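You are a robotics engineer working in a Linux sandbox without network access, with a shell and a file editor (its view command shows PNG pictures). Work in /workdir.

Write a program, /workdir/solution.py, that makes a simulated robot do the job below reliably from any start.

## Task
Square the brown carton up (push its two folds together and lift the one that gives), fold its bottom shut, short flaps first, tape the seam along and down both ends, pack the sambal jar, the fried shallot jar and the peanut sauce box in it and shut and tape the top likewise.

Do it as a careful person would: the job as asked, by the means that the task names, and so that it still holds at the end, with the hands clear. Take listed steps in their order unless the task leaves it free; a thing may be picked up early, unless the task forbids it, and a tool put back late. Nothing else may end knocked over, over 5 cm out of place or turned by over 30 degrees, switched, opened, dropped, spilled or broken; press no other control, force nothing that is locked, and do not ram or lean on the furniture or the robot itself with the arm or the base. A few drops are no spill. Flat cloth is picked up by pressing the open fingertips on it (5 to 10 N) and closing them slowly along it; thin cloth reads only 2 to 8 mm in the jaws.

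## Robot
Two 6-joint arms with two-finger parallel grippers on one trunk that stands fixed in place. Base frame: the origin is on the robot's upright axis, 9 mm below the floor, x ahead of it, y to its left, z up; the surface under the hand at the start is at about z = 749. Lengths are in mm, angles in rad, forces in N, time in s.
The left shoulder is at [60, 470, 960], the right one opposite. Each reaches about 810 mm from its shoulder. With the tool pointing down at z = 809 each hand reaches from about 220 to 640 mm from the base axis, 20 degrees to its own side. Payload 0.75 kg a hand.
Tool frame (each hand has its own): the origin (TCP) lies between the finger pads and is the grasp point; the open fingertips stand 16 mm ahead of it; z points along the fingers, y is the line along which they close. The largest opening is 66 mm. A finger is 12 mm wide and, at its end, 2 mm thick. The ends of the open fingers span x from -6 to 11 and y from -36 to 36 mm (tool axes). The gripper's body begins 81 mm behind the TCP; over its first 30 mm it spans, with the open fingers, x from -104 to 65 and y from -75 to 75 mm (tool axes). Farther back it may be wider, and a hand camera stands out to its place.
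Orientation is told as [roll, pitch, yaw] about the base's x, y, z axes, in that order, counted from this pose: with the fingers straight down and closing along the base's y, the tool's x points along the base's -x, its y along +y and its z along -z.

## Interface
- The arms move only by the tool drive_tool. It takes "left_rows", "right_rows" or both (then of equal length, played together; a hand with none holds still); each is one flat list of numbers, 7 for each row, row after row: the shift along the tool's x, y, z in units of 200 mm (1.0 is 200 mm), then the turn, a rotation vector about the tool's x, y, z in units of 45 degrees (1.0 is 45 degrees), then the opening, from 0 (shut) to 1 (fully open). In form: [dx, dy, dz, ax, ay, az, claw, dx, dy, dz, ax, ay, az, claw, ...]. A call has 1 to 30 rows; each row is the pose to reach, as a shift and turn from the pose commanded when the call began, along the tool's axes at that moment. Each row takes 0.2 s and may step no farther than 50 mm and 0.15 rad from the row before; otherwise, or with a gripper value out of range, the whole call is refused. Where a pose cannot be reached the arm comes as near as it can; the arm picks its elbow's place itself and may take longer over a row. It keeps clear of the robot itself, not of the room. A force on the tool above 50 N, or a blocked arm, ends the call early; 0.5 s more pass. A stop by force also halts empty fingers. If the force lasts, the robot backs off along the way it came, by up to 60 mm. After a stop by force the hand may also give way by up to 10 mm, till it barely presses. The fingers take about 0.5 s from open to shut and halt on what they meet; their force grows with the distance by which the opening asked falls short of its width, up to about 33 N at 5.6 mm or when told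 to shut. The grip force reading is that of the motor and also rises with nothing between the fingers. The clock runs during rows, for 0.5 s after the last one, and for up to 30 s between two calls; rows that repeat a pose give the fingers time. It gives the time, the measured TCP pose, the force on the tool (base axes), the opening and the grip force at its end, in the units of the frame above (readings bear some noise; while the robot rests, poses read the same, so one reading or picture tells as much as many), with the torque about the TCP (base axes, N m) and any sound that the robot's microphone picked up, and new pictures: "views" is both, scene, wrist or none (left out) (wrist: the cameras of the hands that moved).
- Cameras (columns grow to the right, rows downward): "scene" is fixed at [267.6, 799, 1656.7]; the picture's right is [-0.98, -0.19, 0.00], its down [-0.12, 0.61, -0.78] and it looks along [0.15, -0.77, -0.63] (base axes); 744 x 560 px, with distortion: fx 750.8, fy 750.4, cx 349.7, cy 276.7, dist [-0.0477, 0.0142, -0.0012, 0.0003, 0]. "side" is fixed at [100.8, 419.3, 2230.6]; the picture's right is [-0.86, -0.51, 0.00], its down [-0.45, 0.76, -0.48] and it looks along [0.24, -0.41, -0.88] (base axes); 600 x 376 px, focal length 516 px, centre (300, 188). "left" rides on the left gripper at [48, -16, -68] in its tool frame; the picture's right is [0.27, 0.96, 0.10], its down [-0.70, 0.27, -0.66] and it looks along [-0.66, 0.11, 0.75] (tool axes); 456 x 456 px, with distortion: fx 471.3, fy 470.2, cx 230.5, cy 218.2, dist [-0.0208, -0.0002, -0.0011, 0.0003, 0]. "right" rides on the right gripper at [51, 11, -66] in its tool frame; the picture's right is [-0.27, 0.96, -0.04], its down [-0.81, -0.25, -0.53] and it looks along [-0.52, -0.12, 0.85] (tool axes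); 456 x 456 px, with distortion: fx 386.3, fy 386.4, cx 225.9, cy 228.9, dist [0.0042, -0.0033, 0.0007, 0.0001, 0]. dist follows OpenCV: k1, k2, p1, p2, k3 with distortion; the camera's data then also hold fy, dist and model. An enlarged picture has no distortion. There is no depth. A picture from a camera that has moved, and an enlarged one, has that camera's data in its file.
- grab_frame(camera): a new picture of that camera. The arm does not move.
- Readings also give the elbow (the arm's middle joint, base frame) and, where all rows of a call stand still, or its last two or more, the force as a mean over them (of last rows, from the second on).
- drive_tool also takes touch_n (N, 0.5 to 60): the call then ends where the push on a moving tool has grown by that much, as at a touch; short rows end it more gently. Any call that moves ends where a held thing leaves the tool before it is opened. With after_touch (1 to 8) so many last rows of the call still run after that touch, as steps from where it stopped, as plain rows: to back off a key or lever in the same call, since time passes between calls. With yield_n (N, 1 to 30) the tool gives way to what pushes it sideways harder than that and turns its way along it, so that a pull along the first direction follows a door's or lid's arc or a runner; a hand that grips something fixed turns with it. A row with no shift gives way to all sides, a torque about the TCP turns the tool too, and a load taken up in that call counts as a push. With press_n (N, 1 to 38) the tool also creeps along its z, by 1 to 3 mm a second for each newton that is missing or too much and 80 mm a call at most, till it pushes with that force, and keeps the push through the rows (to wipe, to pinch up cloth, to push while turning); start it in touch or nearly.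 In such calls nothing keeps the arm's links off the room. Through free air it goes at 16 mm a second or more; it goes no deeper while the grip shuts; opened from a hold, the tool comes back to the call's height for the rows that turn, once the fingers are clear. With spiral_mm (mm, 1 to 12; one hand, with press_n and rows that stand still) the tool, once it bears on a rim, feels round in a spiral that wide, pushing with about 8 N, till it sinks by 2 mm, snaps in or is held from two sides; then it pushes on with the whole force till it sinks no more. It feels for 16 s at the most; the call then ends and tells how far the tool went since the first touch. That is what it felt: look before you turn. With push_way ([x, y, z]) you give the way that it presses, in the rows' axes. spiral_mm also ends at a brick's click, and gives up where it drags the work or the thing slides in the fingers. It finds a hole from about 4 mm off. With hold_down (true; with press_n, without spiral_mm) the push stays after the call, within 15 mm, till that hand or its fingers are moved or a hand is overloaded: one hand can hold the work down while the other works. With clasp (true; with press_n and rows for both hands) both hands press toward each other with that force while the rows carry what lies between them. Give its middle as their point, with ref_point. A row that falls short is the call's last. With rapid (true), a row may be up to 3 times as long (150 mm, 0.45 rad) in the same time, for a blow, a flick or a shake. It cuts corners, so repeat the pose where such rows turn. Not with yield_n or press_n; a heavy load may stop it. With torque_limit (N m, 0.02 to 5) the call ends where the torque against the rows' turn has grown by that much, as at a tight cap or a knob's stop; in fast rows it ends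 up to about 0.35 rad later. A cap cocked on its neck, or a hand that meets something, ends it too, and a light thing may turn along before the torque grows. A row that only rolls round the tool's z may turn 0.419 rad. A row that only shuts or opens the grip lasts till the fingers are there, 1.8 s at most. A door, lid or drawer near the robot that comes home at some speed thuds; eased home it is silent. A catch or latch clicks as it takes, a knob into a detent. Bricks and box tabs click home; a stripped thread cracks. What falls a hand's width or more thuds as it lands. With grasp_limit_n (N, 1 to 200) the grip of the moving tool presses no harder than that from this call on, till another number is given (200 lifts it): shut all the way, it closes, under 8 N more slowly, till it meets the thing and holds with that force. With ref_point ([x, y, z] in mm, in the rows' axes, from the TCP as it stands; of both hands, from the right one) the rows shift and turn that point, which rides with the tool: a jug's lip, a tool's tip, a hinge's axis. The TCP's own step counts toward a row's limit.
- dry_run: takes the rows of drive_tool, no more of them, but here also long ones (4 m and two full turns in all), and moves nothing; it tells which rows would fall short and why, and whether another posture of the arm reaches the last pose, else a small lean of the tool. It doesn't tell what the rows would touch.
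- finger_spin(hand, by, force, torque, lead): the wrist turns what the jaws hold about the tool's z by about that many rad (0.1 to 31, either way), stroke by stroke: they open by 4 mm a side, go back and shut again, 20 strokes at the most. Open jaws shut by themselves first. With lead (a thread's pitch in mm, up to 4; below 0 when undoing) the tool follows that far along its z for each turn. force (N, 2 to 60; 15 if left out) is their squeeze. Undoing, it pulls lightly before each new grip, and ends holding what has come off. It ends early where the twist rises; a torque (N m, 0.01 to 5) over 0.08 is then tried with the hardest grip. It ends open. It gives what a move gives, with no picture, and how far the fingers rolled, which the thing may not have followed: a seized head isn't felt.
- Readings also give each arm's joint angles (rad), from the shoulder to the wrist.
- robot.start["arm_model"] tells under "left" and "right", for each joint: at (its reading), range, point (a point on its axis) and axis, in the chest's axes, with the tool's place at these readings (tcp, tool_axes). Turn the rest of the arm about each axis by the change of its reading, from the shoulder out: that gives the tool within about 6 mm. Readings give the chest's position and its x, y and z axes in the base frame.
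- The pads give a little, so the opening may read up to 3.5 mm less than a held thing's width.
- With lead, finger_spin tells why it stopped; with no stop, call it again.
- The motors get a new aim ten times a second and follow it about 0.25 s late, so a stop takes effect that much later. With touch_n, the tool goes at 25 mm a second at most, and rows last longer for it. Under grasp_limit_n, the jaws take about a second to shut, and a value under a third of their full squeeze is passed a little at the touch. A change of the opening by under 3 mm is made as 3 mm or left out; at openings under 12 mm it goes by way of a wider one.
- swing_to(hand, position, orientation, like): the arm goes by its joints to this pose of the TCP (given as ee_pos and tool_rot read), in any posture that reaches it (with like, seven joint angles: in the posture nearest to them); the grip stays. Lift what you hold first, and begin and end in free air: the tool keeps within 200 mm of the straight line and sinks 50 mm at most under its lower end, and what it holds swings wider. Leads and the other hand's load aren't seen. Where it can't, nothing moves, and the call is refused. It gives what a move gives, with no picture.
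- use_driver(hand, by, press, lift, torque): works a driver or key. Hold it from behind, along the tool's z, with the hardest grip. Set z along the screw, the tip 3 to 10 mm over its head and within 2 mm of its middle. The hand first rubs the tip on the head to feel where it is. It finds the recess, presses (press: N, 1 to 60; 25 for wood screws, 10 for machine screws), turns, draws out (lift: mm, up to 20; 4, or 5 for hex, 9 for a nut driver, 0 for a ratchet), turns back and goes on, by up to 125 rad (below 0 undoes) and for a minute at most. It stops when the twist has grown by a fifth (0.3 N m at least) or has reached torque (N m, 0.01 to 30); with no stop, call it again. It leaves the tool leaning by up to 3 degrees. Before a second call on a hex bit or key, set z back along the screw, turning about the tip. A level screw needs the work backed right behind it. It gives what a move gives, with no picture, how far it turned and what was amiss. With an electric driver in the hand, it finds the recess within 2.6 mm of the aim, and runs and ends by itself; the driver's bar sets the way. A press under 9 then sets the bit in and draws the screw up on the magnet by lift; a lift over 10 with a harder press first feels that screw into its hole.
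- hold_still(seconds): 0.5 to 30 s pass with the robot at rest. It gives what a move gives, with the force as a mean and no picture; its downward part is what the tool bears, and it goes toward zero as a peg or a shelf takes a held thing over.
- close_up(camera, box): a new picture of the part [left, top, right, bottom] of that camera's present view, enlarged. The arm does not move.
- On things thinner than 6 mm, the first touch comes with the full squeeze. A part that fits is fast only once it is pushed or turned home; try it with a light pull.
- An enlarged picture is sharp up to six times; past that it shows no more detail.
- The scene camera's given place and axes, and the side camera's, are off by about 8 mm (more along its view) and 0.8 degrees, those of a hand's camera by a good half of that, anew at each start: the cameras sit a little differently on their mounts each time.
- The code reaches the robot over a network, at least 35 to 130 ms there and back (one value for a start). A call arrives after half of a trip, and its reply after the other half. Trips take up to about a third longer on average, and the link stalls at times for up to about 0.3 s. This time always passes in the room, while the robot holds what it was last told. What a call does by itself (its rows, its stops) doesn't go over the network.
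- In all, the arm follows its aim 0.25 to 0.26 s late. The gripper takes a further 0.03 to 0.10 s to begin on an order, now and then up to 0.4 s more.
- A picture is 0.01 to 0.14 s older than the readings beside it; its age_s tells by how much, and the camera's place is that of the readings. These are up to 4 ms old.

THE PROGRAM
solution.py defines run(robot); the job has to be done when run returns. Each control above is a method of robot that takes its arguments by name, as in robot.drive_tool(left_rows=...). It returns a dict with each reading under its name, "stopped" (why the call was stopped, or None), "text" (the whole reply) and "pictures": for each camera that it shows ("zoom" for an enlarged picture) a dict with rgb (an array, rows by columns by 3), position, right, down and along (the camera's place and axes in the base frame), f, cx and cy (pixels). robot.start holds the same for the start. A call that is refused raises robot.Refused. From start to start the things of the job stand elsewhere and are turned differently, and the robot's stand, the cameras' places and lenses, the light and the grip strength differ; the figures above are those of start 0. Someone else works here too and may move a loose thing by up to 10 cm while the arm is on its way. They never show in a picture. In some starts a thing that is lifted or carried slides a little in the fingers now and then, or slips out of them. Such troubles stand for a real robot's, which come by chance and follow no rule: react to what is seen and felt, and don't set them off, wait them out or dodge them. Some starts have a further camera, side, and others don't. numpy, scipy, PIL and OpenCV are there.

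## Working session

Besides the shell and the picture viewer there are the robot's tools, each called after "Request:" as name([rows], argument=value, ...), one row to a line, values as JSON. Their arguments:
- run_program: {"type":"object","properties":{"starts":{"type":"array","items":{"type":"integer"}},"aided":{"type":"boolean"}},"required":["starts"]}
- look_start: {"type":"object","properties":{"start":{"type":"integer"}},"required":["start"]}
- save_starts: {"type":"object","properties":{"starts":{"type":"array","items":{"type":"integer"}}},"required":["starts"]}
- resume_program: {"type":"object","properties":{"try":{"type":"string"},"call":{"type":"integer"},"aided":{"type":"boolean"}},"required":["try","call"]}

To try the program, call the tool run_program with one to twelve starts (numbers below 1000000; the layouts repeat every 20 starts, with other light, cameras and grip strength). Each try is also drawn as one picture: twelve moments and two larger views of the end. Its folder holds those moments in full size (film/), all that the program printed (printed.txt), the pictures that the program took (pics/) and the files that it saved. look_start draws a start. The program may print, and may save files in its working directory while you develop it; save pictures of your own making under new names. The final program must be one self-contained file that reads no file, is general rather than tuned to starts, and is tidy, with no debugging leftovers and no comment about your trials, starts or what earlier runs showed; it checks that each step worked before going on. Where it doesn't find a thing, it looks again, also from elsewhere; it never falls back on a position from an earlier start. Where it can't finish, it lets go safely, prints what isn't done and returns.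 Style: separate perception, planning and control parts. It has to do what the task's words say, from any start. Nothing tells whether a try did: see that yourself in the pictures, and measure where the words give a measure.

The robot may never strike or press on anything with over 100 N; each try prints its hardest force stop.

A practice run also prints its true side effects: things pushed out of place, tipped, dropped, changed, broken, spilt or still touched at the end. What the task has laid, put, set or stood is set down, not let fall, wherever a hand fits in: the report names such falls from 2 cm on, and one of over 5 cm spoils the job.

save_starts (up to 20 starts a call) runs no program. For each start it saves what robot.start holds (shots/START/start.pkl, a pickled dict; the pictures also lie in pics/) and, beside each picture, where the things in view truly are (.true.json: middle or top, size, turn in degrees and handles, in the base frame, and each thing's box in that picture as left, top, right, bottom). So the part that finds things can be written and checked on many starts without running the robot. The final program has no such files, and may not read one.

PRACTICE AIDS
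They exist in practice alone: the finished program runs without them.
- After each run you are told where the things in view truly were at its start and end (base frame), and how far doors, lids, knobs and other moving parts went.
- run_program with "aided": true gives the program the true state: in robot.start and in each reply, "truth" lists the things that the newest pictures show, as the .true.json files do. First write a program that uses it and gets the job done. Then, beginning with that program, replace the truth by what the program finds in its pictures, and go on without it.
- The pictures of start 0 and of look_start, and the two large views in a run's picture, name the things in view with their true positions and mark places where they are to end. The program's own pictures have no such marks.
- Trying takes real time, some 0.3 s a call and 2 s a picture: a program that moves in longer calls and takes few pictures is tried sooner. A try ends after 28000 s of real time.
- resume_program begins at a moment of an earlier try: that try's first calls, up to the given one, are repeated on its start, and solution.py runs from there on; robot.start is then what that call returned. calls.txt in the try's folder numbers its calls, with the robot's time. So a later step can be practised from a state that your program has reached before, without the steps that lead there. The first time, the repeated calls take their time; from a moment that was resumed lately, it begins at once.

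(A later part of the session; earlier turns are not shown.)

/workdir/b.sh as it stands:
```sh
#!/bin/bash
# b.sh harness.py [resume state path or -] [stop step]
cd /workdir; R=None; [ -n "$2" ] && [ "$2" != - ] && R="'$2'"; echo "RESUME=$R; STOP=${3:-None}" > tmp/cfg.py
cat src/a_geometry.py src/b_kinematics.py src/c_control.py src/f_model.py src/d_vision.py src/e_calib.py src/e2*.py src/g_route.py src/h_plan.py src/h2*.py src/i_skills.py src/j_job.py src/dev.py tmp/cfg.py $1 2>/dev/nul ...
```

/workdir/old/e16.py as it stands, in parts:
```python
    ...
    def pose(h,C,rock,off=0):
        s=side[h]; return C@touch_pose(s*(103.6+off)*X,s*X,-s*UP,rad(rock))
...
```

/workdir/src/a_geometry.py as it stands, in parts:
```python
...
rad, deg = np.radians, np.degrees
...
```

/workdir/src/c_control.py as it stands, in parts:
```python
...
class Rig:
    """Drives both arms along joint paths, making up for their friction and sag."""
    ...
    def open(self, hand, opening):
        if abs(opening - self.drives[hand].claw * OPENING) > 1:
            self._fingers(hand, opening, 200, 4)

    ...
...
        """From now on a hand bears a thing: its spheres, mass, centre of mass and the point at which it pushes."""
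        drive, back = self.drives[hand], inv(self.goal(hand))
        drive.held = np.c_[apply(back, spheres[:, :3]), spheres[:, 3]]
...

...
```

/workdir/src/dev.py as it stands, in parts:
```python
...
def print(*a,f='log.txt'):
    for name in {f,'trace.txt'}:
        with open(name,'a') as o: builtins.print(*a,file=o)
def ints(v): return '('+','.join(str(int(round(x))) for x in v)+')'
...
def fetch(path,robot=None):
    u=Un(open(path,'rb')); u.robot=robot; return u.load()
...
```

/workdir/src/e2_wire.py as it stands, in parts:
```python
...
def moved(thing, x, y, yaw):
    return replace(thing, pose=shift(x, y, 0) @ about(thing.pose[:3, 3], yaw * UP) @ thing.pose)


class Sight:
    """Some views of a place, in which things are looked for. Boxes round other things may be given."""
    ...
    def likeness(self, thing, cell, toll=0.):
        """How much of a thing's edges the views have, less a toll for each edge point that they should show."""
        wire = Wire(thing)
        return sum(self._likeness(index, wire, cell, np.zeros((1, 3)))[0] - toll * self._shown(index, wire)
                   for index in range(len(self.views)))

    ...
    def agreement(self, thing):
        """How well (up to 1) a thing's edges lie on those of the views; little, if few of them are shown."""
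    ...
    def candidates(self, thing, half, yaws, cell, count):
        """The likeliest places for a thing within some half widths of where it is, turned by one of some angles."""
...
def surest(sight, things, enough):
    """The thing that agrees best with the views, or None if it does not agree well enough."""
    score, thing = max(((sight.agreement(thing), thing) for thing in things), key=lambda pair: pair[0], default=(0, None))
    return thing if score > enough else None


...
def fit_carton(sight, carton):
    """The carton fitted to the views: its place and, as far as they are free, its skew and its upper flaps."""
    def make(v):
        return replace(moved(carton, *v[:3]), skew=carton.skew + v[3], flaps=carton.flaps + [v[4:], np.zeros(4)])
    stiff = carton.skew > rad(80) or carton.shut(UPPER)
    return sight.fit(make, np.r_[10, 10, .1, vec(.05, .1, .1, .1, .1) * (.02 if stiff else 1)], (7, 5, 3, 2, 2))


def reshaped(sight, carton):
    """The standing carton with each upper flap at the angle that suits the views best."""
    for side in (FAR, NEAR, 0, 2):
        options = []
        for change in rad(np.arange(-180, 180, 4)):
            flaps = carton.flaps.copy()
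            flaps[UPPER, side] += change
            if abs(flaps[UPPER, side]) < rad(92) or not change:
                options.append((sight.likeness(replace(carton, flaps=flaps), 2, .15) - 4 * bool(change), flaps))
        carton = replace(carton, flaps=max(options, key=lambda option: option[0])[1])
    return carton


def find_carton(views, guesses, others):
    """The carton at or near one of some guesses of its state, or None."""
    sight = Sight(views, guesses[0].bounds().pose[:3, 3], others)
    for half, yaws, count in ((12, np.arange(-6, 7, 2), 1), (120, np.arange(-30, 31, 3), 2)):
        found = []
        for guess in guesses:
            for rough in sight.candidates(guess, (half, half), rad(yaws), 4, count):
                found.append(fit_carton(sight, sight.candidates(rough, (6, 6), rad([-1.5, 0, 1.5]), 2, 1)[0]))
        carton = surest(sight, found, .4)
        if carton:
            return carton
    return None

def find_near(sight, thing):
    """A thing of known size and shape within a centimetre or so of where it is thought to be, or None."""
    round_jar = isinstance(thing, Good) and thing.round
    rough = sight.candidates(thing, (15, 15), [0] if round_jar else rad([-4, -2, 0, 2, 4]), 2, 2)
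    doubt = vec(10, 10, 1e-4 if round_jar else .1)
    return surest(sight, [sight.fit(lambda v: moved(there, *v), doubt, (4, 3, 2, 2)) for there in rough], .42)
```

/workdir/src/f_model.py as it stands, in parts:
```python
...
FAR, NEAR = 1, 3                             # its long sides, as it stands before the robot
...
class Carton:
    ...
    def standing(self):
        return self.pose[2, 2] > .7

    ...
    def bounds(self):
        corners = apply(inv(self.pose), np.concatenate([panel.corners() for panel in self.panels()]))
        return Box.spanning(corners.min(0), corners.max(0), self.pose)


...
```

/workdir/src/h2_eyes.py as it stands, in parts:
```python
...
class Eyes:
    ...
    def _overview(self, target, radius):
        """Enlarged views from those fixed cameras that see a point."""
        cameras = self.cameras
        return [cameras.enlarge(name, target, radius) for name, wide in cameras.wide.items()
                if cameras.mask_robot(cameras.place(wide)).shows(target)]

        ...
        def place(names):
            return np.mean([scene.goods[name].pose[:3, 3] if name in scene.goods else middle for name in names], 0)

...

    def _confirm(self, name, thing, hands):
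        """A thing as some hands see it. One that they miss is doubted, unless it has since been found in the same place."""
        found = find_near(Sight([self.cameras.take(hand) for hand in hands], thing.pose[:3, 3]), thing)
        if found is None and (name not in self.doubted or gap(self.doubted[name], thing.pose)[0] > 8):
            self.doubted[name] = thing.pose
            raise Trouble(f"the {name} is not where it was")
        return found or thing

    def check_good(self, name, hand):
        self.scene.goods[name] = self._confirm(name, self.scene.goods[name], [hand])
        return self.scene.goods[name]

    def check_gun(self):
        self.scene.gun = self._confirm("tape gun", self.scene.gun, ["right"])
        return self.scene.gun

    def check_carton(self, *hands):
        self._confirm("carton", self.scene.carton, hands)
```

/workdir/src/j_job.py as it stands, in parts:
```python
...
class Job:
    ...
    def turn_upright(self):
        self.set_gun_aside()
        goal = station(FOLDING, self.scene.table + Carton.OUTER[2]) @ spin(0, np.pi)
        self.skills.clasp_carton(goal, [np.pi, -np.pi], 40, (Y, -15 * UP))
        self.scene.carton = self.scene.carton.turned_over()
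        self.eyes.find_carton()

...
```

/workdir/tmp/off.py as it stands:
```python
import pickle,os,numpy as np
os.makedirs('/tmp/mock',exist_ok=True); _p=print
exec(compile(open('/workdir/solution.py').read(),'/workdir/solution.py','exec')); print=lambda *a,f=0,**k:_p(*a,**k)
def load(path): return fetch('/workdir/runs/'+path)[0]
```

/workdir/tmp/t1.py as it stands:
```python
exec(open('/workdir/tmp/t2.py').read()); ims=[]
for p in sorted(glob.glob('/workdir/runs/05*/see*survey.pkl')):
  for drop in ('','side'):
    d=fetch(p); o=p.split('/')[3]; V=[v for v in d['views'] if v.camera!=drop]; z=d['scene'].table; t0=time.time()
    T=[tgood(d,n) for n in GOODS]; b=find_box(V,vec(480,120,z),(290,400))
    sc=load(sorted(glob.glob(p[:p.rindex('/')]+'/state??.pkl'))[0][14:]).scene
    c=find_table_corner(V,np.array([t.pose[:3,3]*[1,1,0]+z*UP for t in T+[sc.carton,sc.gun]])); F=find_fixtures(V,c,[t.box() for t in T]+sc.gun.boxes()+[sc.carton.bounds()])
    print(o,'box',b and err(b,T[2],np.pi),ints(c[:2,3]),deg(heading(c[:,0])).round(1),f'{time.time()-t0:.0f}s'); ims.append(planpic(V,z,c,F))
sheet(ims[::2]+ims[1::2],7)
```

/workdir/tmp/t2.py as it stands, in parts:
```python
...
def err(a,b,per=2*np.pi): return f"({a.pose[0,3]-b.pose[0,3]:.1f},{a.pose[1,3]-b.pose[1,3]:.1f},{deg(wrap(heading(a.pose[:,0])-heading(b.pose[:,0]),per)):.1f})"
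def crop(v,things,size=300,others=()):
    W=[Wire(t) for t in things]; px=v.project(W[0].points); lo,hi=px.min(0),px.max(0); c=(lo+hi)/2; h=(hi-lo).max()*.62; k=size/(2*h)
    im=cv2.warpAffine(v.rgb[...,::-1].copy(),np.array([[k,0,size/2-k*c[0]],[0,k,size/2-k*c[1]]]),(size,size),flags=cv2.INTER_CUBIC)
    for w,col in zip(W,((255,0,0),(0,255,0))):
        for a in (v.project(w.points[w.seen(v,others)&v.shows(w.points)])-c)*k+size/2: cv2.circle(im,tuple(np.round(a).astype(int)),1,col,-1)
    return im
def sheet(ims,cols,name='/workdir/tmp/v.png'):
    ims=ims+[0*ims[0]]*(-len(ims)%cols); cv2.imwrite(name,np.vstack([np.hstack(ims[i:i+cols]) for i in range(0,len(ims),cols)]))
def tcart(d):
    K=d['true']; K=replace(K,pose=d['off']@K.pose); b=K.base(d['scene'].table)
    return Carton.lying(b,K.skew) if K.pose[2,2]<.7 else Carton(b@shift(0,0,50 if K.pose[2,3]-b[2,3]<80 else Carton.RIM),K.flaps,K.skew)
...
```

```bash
    return [found[k][1] for found, k in zip(options, np.unravel_index(worth.argmax(), worth.shape))]''','''    moves = sum(np.ix_(*[[float(there is not scene.goods[there.name]) for _, there in found] for found in options]))
    worth = -5 * np.log(sum(np.exp(-room / 5) for room in rooms)) - 4 * moves
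    places = [found[k][1] for found, k in zip(options, np.unravel_index(worth.argmax(), worth.shape))]
    return sorted((there for there in places if there is not scene.goods[there.name]),
                  key=lambda there: (not there.round, norm(scene.goods[there.name].pose[:3, 3] - arm.shoulder)))''')
sub(p,'''def plan_clasp(spaces, start, goal, rolls, lift, holds):
    """Each hand's reach for carrying the carton between both, with the best of some rolls and holds (line, offset)."""
    plans = []
    for roll, (line, offset) in itertools.product(rolls, holds):''','''def plan_clasp(spaces, start, goal, rolls, lift, line, offset):
    """Each hand's reach for carrying the carton between both, with the best of some rolls."""
    plans = []
    for roll in rolls:''')
p='src/c_control.py'
s=open(p).read(); a=s.index('    def take(self, hand, spheres'); 
s=s[:a]+'''    def take(self, hand, spheres, mass, balance, point):
        """From now on a hand bears a thing: its spheres, mass, centre of mass and the point at which it pushes."""
        drive, back = self.drives[hand], inv(self.goal(hand))
        drive.held = np.c_[apply(back, spheres[:, :3]), spheres[:, 3]]
        drive.load, drive.point, drive.width = (mass, apply(back, balance)), apply(back, point), self.opening(hand)

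    def holds(self, hand):
        return self.drives[hand].held is not None and self.opening(hand) > self.drives[hand].width - 8

    def release(self, hand, opening):
        drive = self.drives[hand]
        drive.held, drive.load, drive.point = None, Drive.load, Drive.point
        self.relax(hand)
        self.open(hand, opening)
'''
s=s.replace("in the tool's frame\n","in the tool's frame\n    width: float = 0.                # of what it holds\n",1)
open(p,'w').write(s)
p='src/i_skills.py'
s=open(p).read(); a=s.index('    def begin(self'); b=s.index('    def begin_at_carton')
s=s[:a]+'''    def begin(self, hand, reach, opening=None, speed=220.):
        """Bring a hand to the first pose of a reach."""
        require(reach.rating > 0, f"the {hand} hand cannot reach its work")
        if opening is not None:
            self.rig.open(hand, opening)
        travel(self.rig, hand, reach.posture, self.scene.boxes(), speed)

'''+s[b:]
a=s.index('    # ---- The goods'); b=s.index('    # ---- The flat carton')
s=s[:a]+'''    def back_off(self):
        """After a mishap, stop pushing, let go and draw the hands back from whatever they are near."""
        rig, self.scene.in_hand = self.rig, None
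        with contextlib.suppress(Trouble):
            rig.relax(*HANDS)
        for hand in HANDS:
            with contextlib.suppress(Trouble):
                if rig.drives[hand].held is not None or 1 < rig.opening(hand) < 30:
                    rig.release(hand, max(44, min(rig.opening(hand) + 14, OPENING)))
                if Space(rig, hand, self.scene.boxes()).clearance(rig.drives[hand].goal) < 20:
                    rig.move_by(hand, 30 * UP - 60 * rig.goal(hand)[:3, 2], 60)

    # ---- The goods

    def carry(self, hand, pick, put, there):
        """Take a good by one reach and set it down by another; where that fails, set it back."""
        rig, scene, name = self.rig, self.scene, there.name
        require(put.rating > 0, f"the {name} cannot be set down where it should")
        planned = scene.goods[name].pose
        self.begin(hand, pick, OPENING)
        rig.move({hand: pick.poses[1]}, settle=True)
        good = self.eyes.check_good(name, hand)
        above, _, hover, grasp = (good.pose @ inv(planned) @ pose for pose in pick.poses)
        rig.move({hand: [hover, grasp]}, 50)
        width = rig.grip(hand, 20 if good.round else 15)
        rig.take(hand, good.spheres(), .2, good.box().pose[:3, 3], good.pose[:3, 3])
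        require(.6 * good.size[1] < width < good.size[1] + 8, f"the fingers missed the {name}")
        rig.move({hand: above})
        require(rig.holds(hand), f"the {name} slipped from the fingers")
        lifted, scene.in_hand = rig.drives[hand].goal, name
        try:
            self.begin(hand, put, speed=160)
            self.set_down(hand, put.poses, replace(good, pose=there.pose))
        finally:
            if rig.holds(hand):
                rig.move({hand: shift(max(0, put.poses[0][2, 3] - rig.goal(hand)[2, 3]) * UP) @ rig.goal(hand)})
                travel(rig, hand, lifted, scene.boxes(), 160)
                self.set_down(hand, [above, hover, grasp], good)

    def set_down(self, hand, poses, good):
        """Lower a held good through some poses till it is felt to be borne, let go and go back."""
        rig = self.rig
        rig.settle(hand)
        for pose in [*poses[1:-1], shift(14 * UP) @ poses[-1]]:
            rig.move({hand: pose}, 90)
            require(rig.holds(hand), f"the {good.name} slipped from the fingers")
            require(rig.lag(hand)[2] < 9, f"the {good.name} meets something on its way down")
        hanging = rig.lag(hand)[2]
        for depth in (4, 9, 14):
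            if rig.lag(hand)[2] < hanging + 3:
                rig.move({hand: shift(-depth * UP) @ poses[-1]}, 30)
        require(rig.lag(hand)[2] >= hanging + 3, f"nothing bears the {good.name}")
        rig.release(hand, min(rig.opening(hand) + 14, OPENING))
        self.scene.goods[good.name], self.scene.in_hand = good, None
        rig.move({hand: poses[-2::-1]}, 120)

'''+s[b:]
s=s.replace('def clasp_carton(self, goal, rolls, lift, holds, force=8.):','def clasp_carton(self, goal, rolls, lift, hold, force=8.):').replace('rolls, lift, holds)','rolls, lift, *hold)')
s=s.replace('    def fold_flaps(','''    def shift_carton(self, goal):
        """Carry the empty carton to a pose, or slide the full one there."""
        if self.scene.packed:
            self.clasp_carton(goal, [0], 0, (Y, 20 * UP), 11)
        else:
            self.clasp_carton(goal, [0], 15, (Y, (20 if self.scene.carton.shut(LOWER) else 5) * UP))

    def fold_flaps(''')
s=s.replace('''        rig.settle("right")
        self.eyes.check_carton()''','''        rig.settle("right")
        self.eyes.check_carton("right")''').replace('''        rig.settle("left")
        self.eyes.check_carton()''','''        rig.settle("left")
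        self.eyes.check_carton("left")''').replace('self.eyes.check_carton()','self.eyes.check_carton(*HANDS)')
a=s.index('    def grip_gun'); b=s.index('        def poses(*keys):')
s=s[:a]+'''    def grip_gun(self, reach, mass):
        """Shut the right hand on the gun's handle, by a reach that was planned for the gun as last seen."""
        rig, scene = self.rig, self.scene
        self.begin("right", reach, 44)
        rig.settle("right")
        gun = self.eyes.check_gun()
        if scene.gun_home is None:
            scene.gun_home = gun.pose
        rig.move({"right": [shift(z * UP) @ gun.pose @ Gun.GRASP for z in (50, 0)]}, 50)
        width = rig.grip("right")
        rig.take("right", gun.spheres(), mass, *apply(gun.pose, [Gun.BALANCE, Gun.ROLLER]))
        require(15 < width < 28, "the fingers missed the gun's handle")
        scene.in_hand = "gun"

    def leave_gun(self, pose):
        self.rig.release("right", 44)
        self.scene.gun, self.scene.in_hand = Gun(pose), None
        self.rig.move_by("right", 80 * UP)

    def slide_gun(self, goal):
        """Slide the gun over the table to a pose."""
        way = [blend(self.scene.gun.pose, goal, t) @ Gun.GRASP for t in np.linspace(0, 1, 5)]
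        self.grip_gun(best_reach(self.space("right", "gun", opening=44), [[shift(70 * UP) @ way[0], *way]]), 0)
        self.rig.move({"right": way[1:]}, 80)
        self.leave_gun(goal)

    def tape_seam(self):
        """Pick the gun up till it hangs from the right hand, tape the upper seam and lay the gun down again."""
        rig, scene = self.rig, self.scene
        lift = plan_gun_lift(self.space("right", "gun", opening=44), scene.gun, scene.table)
        self.grip_gun(lift, Gun.MASS)
        rig.move({"right": lift.poses[2:]}, 90)
        require(rig.holds("right"), "the gun slipped from the fingers")
        hanging = rig.drives["right"].goal
        try:
            self.run_tape(Gun.GRASP)
        except Trouble:
            rig.relax(*HANDS)
            for hand in HANDS:
                with contextlib.suppress(Trouble):
                    rig.move_by(hand, 60 * UP, 60)
            raise
        finally:
            if rig.holds("right"):
                travel(rig, "right", hanging, scene.boxes(), 150)
                rig.move({"right": lift.poses[:0:-1]}, 80)
                self.leave_gun(lift.poses[1] @ inv(Gun.GRASP))

    def run_tape(self, grasp):
        """With the gun in hand, tape up the right end, along the seam and down the left end, and cut the tape."""
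        rig, scene, carton = self.rig, self.scene, self.scene.carton
        length = carton.pose[:3, 0]
        wall, top = Carton.OUTER[[0, 2]] + Gun.ROLLER_RADIUS

'''+s[b:]
s=s[:s.index('        travel(rig, "right", hanging, scene.boxes(), 150)\n        rig.move({"right": [pose @ inv')]
open(p,'w').write(s)
p='src/h_plan.py'
sub(p,'''    return best_reach(space, [[shift(z * UP) @ grasp for z in (110, 42, 0)] for grasp in grasps], 15)''','''    ways = [[shift(z * UP) @ grasp for z in (110, 42, 0)] for grasp in grasps]
    return best_reach(space, [[above, *[hover @ shift(20 * X)] * look, hover, grasp] for above, hover, grasp in ways], 15)''')
sub(p,'''def plan_grasp(space, good, tilt):
    """The way down to a good: from high above it, by just above it, to round it."""''','''def plan_grasp(space, good, tilt, look=True):
    """The way down to a good: from high above it, perhaps by a pose to look from, by just above it, to round it."""''')
sub(p,'plan_grasp(space, there, tilt))','plan_grasp(space, there, tilt, look=False))')
E
cat > exp/real.py <<'E'
def note(eyes,kind,V,*more):
    tap=eyes.rig.robot; keep(f'see{tap.n:03}_{kind}',dict(views=V,scene=eyes.scene,off=getattr(eyes,'off',np.eye(4)),truth=tap.truth,true=tap.K,more=more,n=tap.n))
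def terr(eyes,t):
    tap=eyes.rig.robot; off=getattr(eyes,'off',np.eye(4))
    if t is None: return 'NONE'
    if not tap.truth: return ints(t.pose[:3,3])
    if isinstance(t,Carton): K=tap.K; return f'e{ints((t.pose-off@K.pose)[:3,3])} y{deg(wrap(heading(t.pose[:,0])-heading(K.pose[:,0]))):.0f} s{deg(t.skew-K.skew):.0f} f{ints(deg(t.flaps[0]-K.flaps[0]))}'
    return min((ints(t.pose[:2,3]-apply(off,g['centre'])[:2]) for n,g in tap.truth.items() if n in GOODS+('red tape gun',)),key=lambda s:norm(vec(*eval(s))))
def spy(eyes):
    G=globals(); tap=eyes.rig.robot; last=[0]; su=surest
    def s2(sight,things,enough): r=su(sight,things,enough); last[0]=max([sight.agreement(t) for t in things]+[0]); return r
    G['surest']=s2
    def wrapf(name):
        f=G[name]
        def g(*a):
            V=a[0].views if name=='find_near' else a[1] if name=='calibrate' else a[0]; t0=time.process_time()
            if name not in('find_jars','find_box','find_gun') or eyes.scene.corner is not None: note(eyes,name[5:],V,*(a[1:] if name!='calibrate' else (a[0],a[2])),*([a[0].others] if name=='find_near' else []))
            r=f(*a); dt=time.process_time()-t0; cams=''.join(v.camera[0 if v.camera in HANDS else 1] for v in V)
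            if name=='calibrate':
                if tap.truth: eyes.off=shift(r[0][:3,3]-(tap.K.base(tap.truth['sambal jar']['foot_top_z'][0])@shift(70,0,0))[:3,3])
                print('calibrated',len(r[1]),len(V),ints(getattr(eyes,'off',np.eye(4))[:3,3]))
            elif name!='find_fixtures': print(f'  [{tap.n}] {name} {cams} {type(a[1]).__name__[:4]} {last[0]:.2f}',[terr(eyes,t) for t in (r if isinstance(r,list) else [r])],f'{dt:.0f}s',f='see.txt')
            return r
        G[name]=g
    for name in('calibrate','find_near','find_jars','find_box','find_gun','find_carton','find_fixtures'): wrapf(name)
def run(robot):
    tap=Tap(robot)
    if RESUME: job,i,tap.n,T=fetch('/workdir/runs/'+RESUME,tap); tap.truth={**T,**{k:dict(t,n=tap.n) for k,t in tap.truth.items()}}; job.rig.reading=robot.start; tap.K=tap.K or job.scene.carton
    else: job,i=Job(tap),0
    tap.rig=job.rig; spy(job.eyes)
    for i,(name,done,act) in list(enumerate(job.steps()))[i:STOP]:
        t0=time.time(); n0=tap.n; s0=len(job.rig.sounds)
        def logged():
            keep(f'state{tap.n}',(job,i,tap.n,tap.truth))
            try: act()
            except Trouble as e: print(f'  @{tap.n}',[(f.name,f.lineno) for f in traceback.extract_tb(e.__traceback__)[2:5]],cstate(tap)); raise
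        try: job.achieve(name,done,logged)
        except Exception as e:
            print(f'{n0}-{tap.n} {name} FAILED',repr(e),[(f.name,f.lineno) for f in traceback.extract_tb(e.__traceback__)[2:]],cstate(tap)); keep('fail',(job,i,tap.n,tap.truth))
            for c in job.eyes.cameras.wide: tap.grab_frame(camera=c)
            return
        S=job.rig.sounds[s0:]
        print(f'{n0}-{tap.n} {act.__name__} {time.time()-t0:.0f}s',cstate(tap) if 1<i<11 else '',things(tap) if i in(8,) else '',f"rips {S.count('rip')} snaps {S.count('snap')}" if 'tape its' in name else '')
E
python3 - <<'E'
def sub(p,a,b,n=1):
    s=open(p).read(); assert s.count(a)>=1,(p,a); open(p,'w').write(s.replace(a,b,n))
p='/workdir/src/dev.py'
sub(p,"s.rig=None; s._note","s.rig=None; s.K=None; s._note")
sub(p,"        odd=[l for","        s.K=true_carton(s) or s.K\n        odd=[l for")
sub(p,"def cstate(tap):\n    K=true_carton(tap)\n","def cstate(tap):\n    K=tap.K\n")
sub(p,"K=true_carton(tap); D=","K=tap.K; D=")
sub(p,"not l.startswith('heard: rip')","l not in('heard: rip','heard: snap')")
p='/workdir/src/e2_wire.py'
sub(p,"    sight.score = score\n",""); sub(p,"; jar.score = score","")
E
./b.sh exp/real.py && cat > tmp/t3.py <<'E'
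exec(open('/workdir/tmp/t2.py').read())
class Bare: pass
Bare.__module__=Rig.__module__
for p in sorted(glob.glob('/workdir/runs/05[1-4]*/see*.pkl')):
    k=p.split('_')[-1][:-4]
    if k not in sys.argv[1:]: continue
    d=fetch(p); V=d['views']; o=p[14:-4].replace('start','').replace('see','')
    if not V: continue
    if k=='carton':
        if d['true'] is None: continue
        T=tcart(d); t0=time.time(); S=Sight(V,T.pose[:3,3]); K=find_carton(V,[d['scene'].carton],[])
        if K is None: print(o,None); continue
        R=reshaped(S,K) if K.standing() else K
        print(o,err(K,T),f'{S.agreement(K):.2f}',ints(deg(T.flaps[0])),ints(deg(K.flaps[0])),ints(deg(R.flaps[0])),f'{time.time()-t0:.0f}s')
    else:
        if k=='check' and d['true'] is None: continue
        T={'good':lambda:tgood(d,d['more'][0]),'gun':lambda:tgun(d),'check':lambda:tcart(d)}[k](); S=Sight(V,T.pose[:3,3]); su=surest; surest=lambda s,t,e:su(s,t,-1)
        K=find_near(S,moved(T,3,-3,.02)); W=[S.agreement(find_near(S,moved(T,*v))) for v in((40,0,0),(0,-40,0),(-50,50,.2),(0,70,0),(-35,0,0))]; surest=su
        print(o,err(K,T),f'{S.agreement(K):.2f} wrong {max(W):.2f}',end=' | ' if k=='good' else '\n')
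E
python3 tmp/t3.py check carton gun
```

```text
051_11/101_check (4.7,5.0,-0.5) 0.55 wrong 0.35
051_11/111_carton (1.0,2.5,-1.2) 0.62 (0,0,0,0) (0,0,0,0) (0,0,0,0) 0s
051_11/117_check (0.8,0.9,0.0) 0.71 wrong 0.39
051_11/126_carton (0.3,1.2,-1.3) 0.63 (0,0,0,0) (0,0,0,0) (0,0,0,0) 0s
051_11/129_check (1.0,1.0,0.1) 0.69 wrong 0.41
051_11/138_carton (0.3,2.1,-0.8) 0.67 (0,0,0,0) (0,0,0,0) (0,0,0,0) 0s
051_11/144_check (-3.0,-1.5,3.1) 0.58 wrong 0.49
051_11/171_carton (0.2,-0.6,-0.0) 0.71 (0,0,0,0) (0,0,0,0) (0,0,0,0) 0s
051_11/181_check (0.0,-0.0,0.0) 0.92 wrong 0.69
051_11/193_carton (0.1,-0.5,-0.1) 0.59 (0,0,0,0) (0,0,0,0) (0,0,0,0) 3s
051_11/199_check (-0.6,1.8,-0.1) 0.72 wrong 0.32
051_11/241_carton (0.1,-1.1,-0.2) 0.59 (88,52,88,52) (87,52,88,52) (87,52,88,52) 3s
051_11/250_check (0.9,0.2,-0.7) 0.85 wrong 0.27
051_11/262_carton (0.1,-0.9,-0.1) 0.58 (87,51,87,51) (87,51,87,51) (87,51,87,51) 3s
051_11/266_gun (-1.8,0.4,-0.1) 0.87 wrong 0.39
051_11/272_check (-0.4,0.0,-0.0) 0.62 wrong 0.38
051_11/325_carton (0.2,-0.3,0.1) 0.54 (90,90,90,90) (90,90,90,90) (90,90,90,90) 2s
051_11/331_check (0.6,-2.3,2.2) 0.82 wrong 0.44
051_11/344_carton (0.2,-0.1,-0.2) 0.60 (0,1,0,0) (0,1,0,0) (0,1,0,0) 2s
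051_11/353_check (-0.1,-1.8,-0.1) 0.56 wrong 0.33
051_11/372_carton (0.1,-0.7,-0.0) 0.64 (0,0,0,-61) (0,0,0,-61) (0,0,0,-61) 2s
052_11/266_gun (-2.0,0.2,-0.0) 0.86 wrong 0.39
052_11/272_check (-0.3,0.0,-0.0) 0.63 wrong 0.40
052_11/329_carton (0.6,-0.1,-0.1) 0.49 (90,90,90,90) (90,90,90,90) (90,90,90,86) 2s
052_11/337_check (1.1,-1.8,1.9) 0.78 wrong 0.38
052_11/352_carton (0.1,-0.3,-0.1) 0.60 (0,1,0,0) (0,1,0,0) (0,1,0,0) 2s
052_11/361_check (0.1,2.6,-0.3) 0.53 wrong 0.32
052_11/381_carton (0.3,-1.3,0.1) 0.64 (0,0,0,-61) (0,0,0,-61) (0,0,0,-61) 3s
052_11/404_carton (0.4,-1.1,0.1) 0.61 (0,0,0,-61) (0,0,0,-61) (0,0,0,-61) 3s
052_11/425_carton (0.3,-1.1,0.1) 0.62 (0,0,0,-61) (0,0,0,-61) (0,0,0,-61) 3s
052_11/449_carton (0.3,-1.1,0.1) 0.62 (0,0,0,-61) (0,0,0,-61) (0,0,0,-61) 3s
052_11/455_check (-0.8,-3.2,-0.4) 0.69 wrong 0.24
052_11/500_carton (-1.1,0.3,0.2) 0.55 (87,50,87,48) (87,50,87,49) (87,50,87,49) 3s
053_11/510_check (0.2,-0.0,-0.0) 0.81 wrong 0.33
053_11/526_carton (0.6,-0.7,-0.0) 0.53 (87,50,87,48) (87,50,87,47) (87,50,87,47) 3s
053_11/530_gun (-2.5,0.8,0.1) 0.88 wrong 0.35
053_11/535_check (-0.2,-0.2,0.1) 0.60 wrong 0.34
053_11/595_carton (0.6,-0.3,-0.2) 0.47 (90,90,90,90) (90,90,90,90) (90,90,90,90) 2s
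054_0/112_check (4.3,-0.4,-0.1) 0.53 wrong 0.33
054_0/122_carton (-1.0,1.3,0.4) 0.70 (0,0,0,0) (0,0,0,0) (0,0,0,0) 0s
054_12/123_check (4.0,-1.6,0.7) 0.51 wrong 0.32
054_12/134_carton (-1.4,2.3,0.2) 0.69 (0,0,0,0) (0,0,0,0) (0,0,0,0) 0s
054_3/101_gun (0.7,-0.1,-0.2) 0.83 wrong 0.36
054_3/114_check (4.0,4.1,-0.1) 0.63 wrong 0.45
054_3/125_carton (0.9,2.4,0.2) 0.73 (0,0,0,0) (0,0,0,0) (0,0,0,0) 0s
```

```bash
cd /workdir && python3 - <<'E'
p='src/e2_wire.py'; s=open(p).read(); a=s.index('def reshaped'); b=s.index('def find_near')
s=s[:a]+'''def reshaped(sight, carton):
    """The carton in the shape that suits the views best: lying, with any skew; standing, with its upper flaps at any angle."""
    def best(shapes):
        return max([carton, *shapes], key=lambda shape: sight.likeness(shape, 2, .15) + 8 * (shape is carton))

    if not carton.standing():
        return best(replace(carton, skew=skew) for skew in rad(np.arange(-44, 90, 3)))
    for side in (FAR, NEAR, 0, 2):
        this = np.outer([1, 0], np.arange(4) == side)
        carton = best(replace(carton, flaps=np.where(this, angle, carton.flaps)) for angle in rad(np.arange(-90, 91, 5)))
    return carton


def find_carton(views, guesses, others):
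    """The carton at or near one of some guesses of its state, or None."""
    sight, found = Sight(views, guesses[0].bounds().pose[:3, 3], others), []
    for half, yaws, count in ((12, np.arange(-6, 7, 2), 1), (120, np.arange(-30, 31, 3), 2)):
        if not surest(sight, found, .5):
            found += [fit_carton(sight, sight.candidates(rough, (6, 6), rad([-1.5, 0, 1.5]), 2, 1)[0])
                      for guess in guesses for rough in sight.candidates(guess, (half, half), rad(yaws), 4, count)]
    return surest(sight, [fit_carton(sight, reshaped(sight, max(found, key=sight.agreement)))], .37)


'''+s[b:]
s=s.replace("for there in rough], .42)","for there in rough], .44)")
open(p,'w').write(s)
p='src/h2_eyes.py'; s=open(p).read()
s=s.replace('''    def _confirm(self, name, thing, hands):
        """A thing as some hands see it. One that they miss is doubted, unless it has since been found in the same place."""
        found = find_near(Sight([self.cameras.take(hand) for hand in hands], thing.pose[:3, 3]), thing)''','''    def _confirm(self, name, thing, views):
        """A thing as some views have it. One that they miss is doubted, unless it has since been found in the same place."""
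        found = find_near(Sight(views, thing.pose[:3, 3]), thing)''')
s=s.replace('self.scene.goods[name], [hand])','self.scene.goods[name], [self.cameras.take(hand)])').replace('self.scene.gun, ["right"])','self.scene.gun, [self.cameras.take("right")])')
s=s.replace('''        self._confirm("carton", self.scene.carton, hands)''','''        carton = self.scene.carton
        self._confirm("carton", carton, [*map(self.cameras.take, hands), *self._overview(carton.pose[:3, 3], 230)])''')
open(p,'w').write(s)
E
./b.sh exp/real.py && cat > tmp/t4.py <<'E'
exec(open('/workdir/tmp/t2.py').read())
class Bare: pass
Bare.__module__=Rig.__module__
for f,fl,sk,mv in (('051*/see193',(88,52,88,52),0,(0,0,0)),('051*/see241',(0,0,0,0),0,(0,0,0)),('051*/see262',(90,90,90,90),0,(0,0,0)),('052*/see329',(88,52,88,52),0,(0,0,0)),('052*/see381',(0,0,0,0),0,(70,-60,.3)),('051*/see171',None,40,(0,0,0)),('051*/see138',None,0,(0,0,0)),('051*/see138',None,88,(60,70,-.3)),('053*/see595',None,0,(-70,70,.4)),('051*/see241',(20,52,88,20),0,(20,5,.1))):
    d=fetch(glob.glob('/workdir/runs/'+f+'*')[0]); T=tcart(d); G=moved(replace(T,skew=rad(sk),flaps=T.flaps if fl is None else np.array([rad(fl),T.flaps[1]])),*mv); t0=time.time()
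    K=find_carton(d['views'],[G],[]); print(f,K and (err(K,T),round(deg(K.skew-T.skew)),ints(deg(K.flaps[0]-T.flaps[0])),round(Sight(d['views'],T.pose[:3,3]).agreement(K),2)),f'{time.time()-t0:.0f}s')
E
python3 tmp/t4.py; sed -i 's/^exec(open.*t2.py.*/&\nclass Bare: pass\nclass TrueEyes: pass/' tmp/t1.py; python3 tmp/t1.py | cut -d' ' -f1,4,5,6 | paste - -
```

```text
051*/see193 ('(0.1,-0.4,-0.1)', 0, '(0,0,0,0)', np.float64(0.59)) 3s
051*/see241 ('(0.1,-1.0,-0.2)', 0, '(-15,0,-1,0)', np.float64(0.59)) 3s
051*/see262 ('(0.4,-0.9,-0.1)', 0, '(0,1,1,-3)', np.float64(0.56)) 3s
052*/see329 ('(0.5,-1.3,-0.2)', -1, '(-9,0,-5,-36)', np.float64(0.45)) 3s
052*/see381 ('(0.3,-1.3,0.1)', 0, '(0,0,0,0)', np.float64(0.64)) 3s
051*/see171 None 2s
051*/see138 None 2s
051*/see138 ('(-0.2,1.7,-0.0)', 0, '(0,0,0,0)', np.float64(0.71)) 2s
053*/see595 ('(0.7,-0.2,-0.1)', 0, '(0,0,0,0)', np.float64(0.47)) 3s
051*/see241 ('(0.1,-1.1,-0.2)', 0, '(-15,0,0,0)', np.float64(0.59)) 3s
051_start11 (256,540) 1.0 3s	051_start11 (256,540) 1.0 3s
054_start0 (357,395) -4.5 3s	054_start0 (345,215) -5.0 3s
054_start12 (226,342) -7.0 3s	054_start12 (226,342) -7.5 2s
054_start14 (203,487) -0.5 3s	054_start14 (199,487) -0.5 2s
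054_start3 (121,360) 11.0 3s	054_start3 (133,364) 10.0 3s
054_start8 (366,333) -10.5 3s	054_start8 (366,333) -10.5 3s
054_start9 (390,326) -9.5 3s	054_start9 (390,326) -9.5 3s
```

```bash
cd /workdir && python3 -c "
import cv2; im=cv2.imread('tmp/v.png'); cv2.imwrite('tmp/v.png',im[im.shape[0]//2:])"; cat tmp/mock.py; cat ls.sh t.sh
```

```text
"""offline dry run with a perfect robot and a world that follows the plans: python3 tmp/mock.py RUN/stateN.pkl ..."""
exec(open('/workdir/tmp/off.py').read()); os.chdir('/tmp/mock')
Rig.joints=lambda s,h: s.drives[h].goal
Rig.opening=lambda s,h: s.drives[h].claw*66 or s.w
def _grip(s,h,force=200): s.drives[h].claw=0; s.w=21 if force==200 else 44; return s.w
def _open(s,h,o): s.drives[h].claw=o/66; s.w=0 if s.drives['right'].held is None else s.w
Rig.sounds=''; Rig.grip=_grip; Rig.open=_open; Rig.w=0
class R:
    Refused=KeyError
    def __getattr__(s,n): return lambda **k: dict(stopped=None,text='',heard='')
class E:
    def __init__(s,job): s.rig,s.scene=job.rig,job.scene
    def rest(s,h): travel(s.rig,h,s.rig.arms[h].joints(REST[h]),s.scene.boxes())
    def check_good(s,n,h): return s.scene.goods[n]
    def check_gun(s): return s.scene.gun
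    def gun_in_hand(s): return Gun.GRASP
    def __getattr__(s,n): return lambda *a,**k:None
for path in sys.argv[1:]:
    job,i,n,T=fetch('/workdir/runs/'+path,R()); job.eyes=job.skills.eyes=E(job); t0=time.time(); o=''
    for step in job.steps()[i:]:
        try: step()
        except Exception as e:
            o=f'FAIL {step.__name__} {e!r} {[(f.name,f.lineno) for f in traceback.extract_tb(e.__traceback__)[1:]]}'; keep('fail',(job,)) if 0 else 0; break
    print(path,o or 'mock ok',round(time.time()-t0))
#!/bin/bash
# ls.sh n [width]: logs of the last n runs
for R in $(ls /workdir/runs | tail -$1); do echo "== $R"; grep -v "heard: snap'" /workdir/runs/$R/log.txt | cut -c1-${2:-260}; done
#!/bin/bash
# t.sh from to [width] [run]: trace lines of the last run
R=${4:-$(ls /workdir/runs | tail -1)}
awk -v a=$1 -v b=$2 'match($0,/^\[[0-9]+\]/){n=substr($0,2,RLENGTH-2)+0; if(n>=a&&n<=b)print}' /workdir/runs/$R/trace.txt | cut -c1-${3:-170}
```

View /workdir/tmp/v.png

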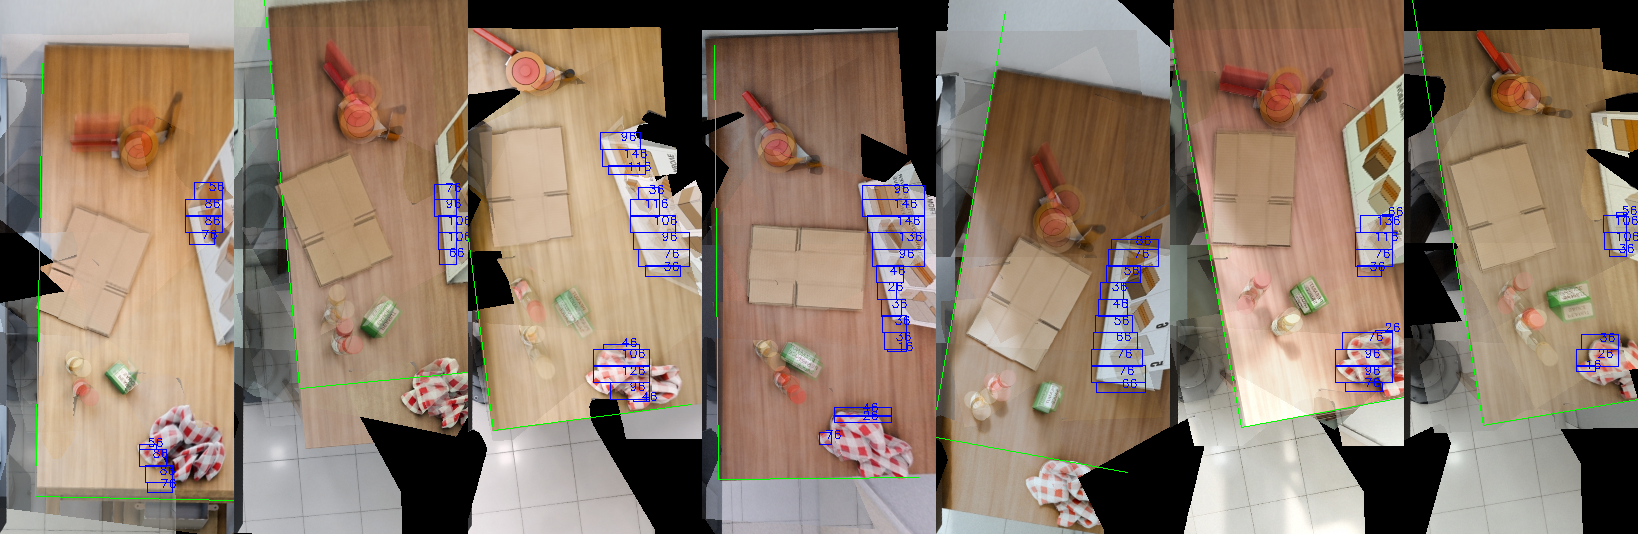

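```bash
cd /workdir && cat > tmp/t5.py <<'E'
exec(open('/workdir/tmp/t2.py').read())
class Bare: pass
ims=[]
for f in('052*/see329','051*/see325'):
    d=fetch(glob.glob('/workdir/runs/'+f+'*')[0]); T=tcart(d); ims+=[crop(v,[T],330) for v in d['views']]
sheet(ims,6)
E
python3 tmp/t5.py
```

```text
(no output)
```

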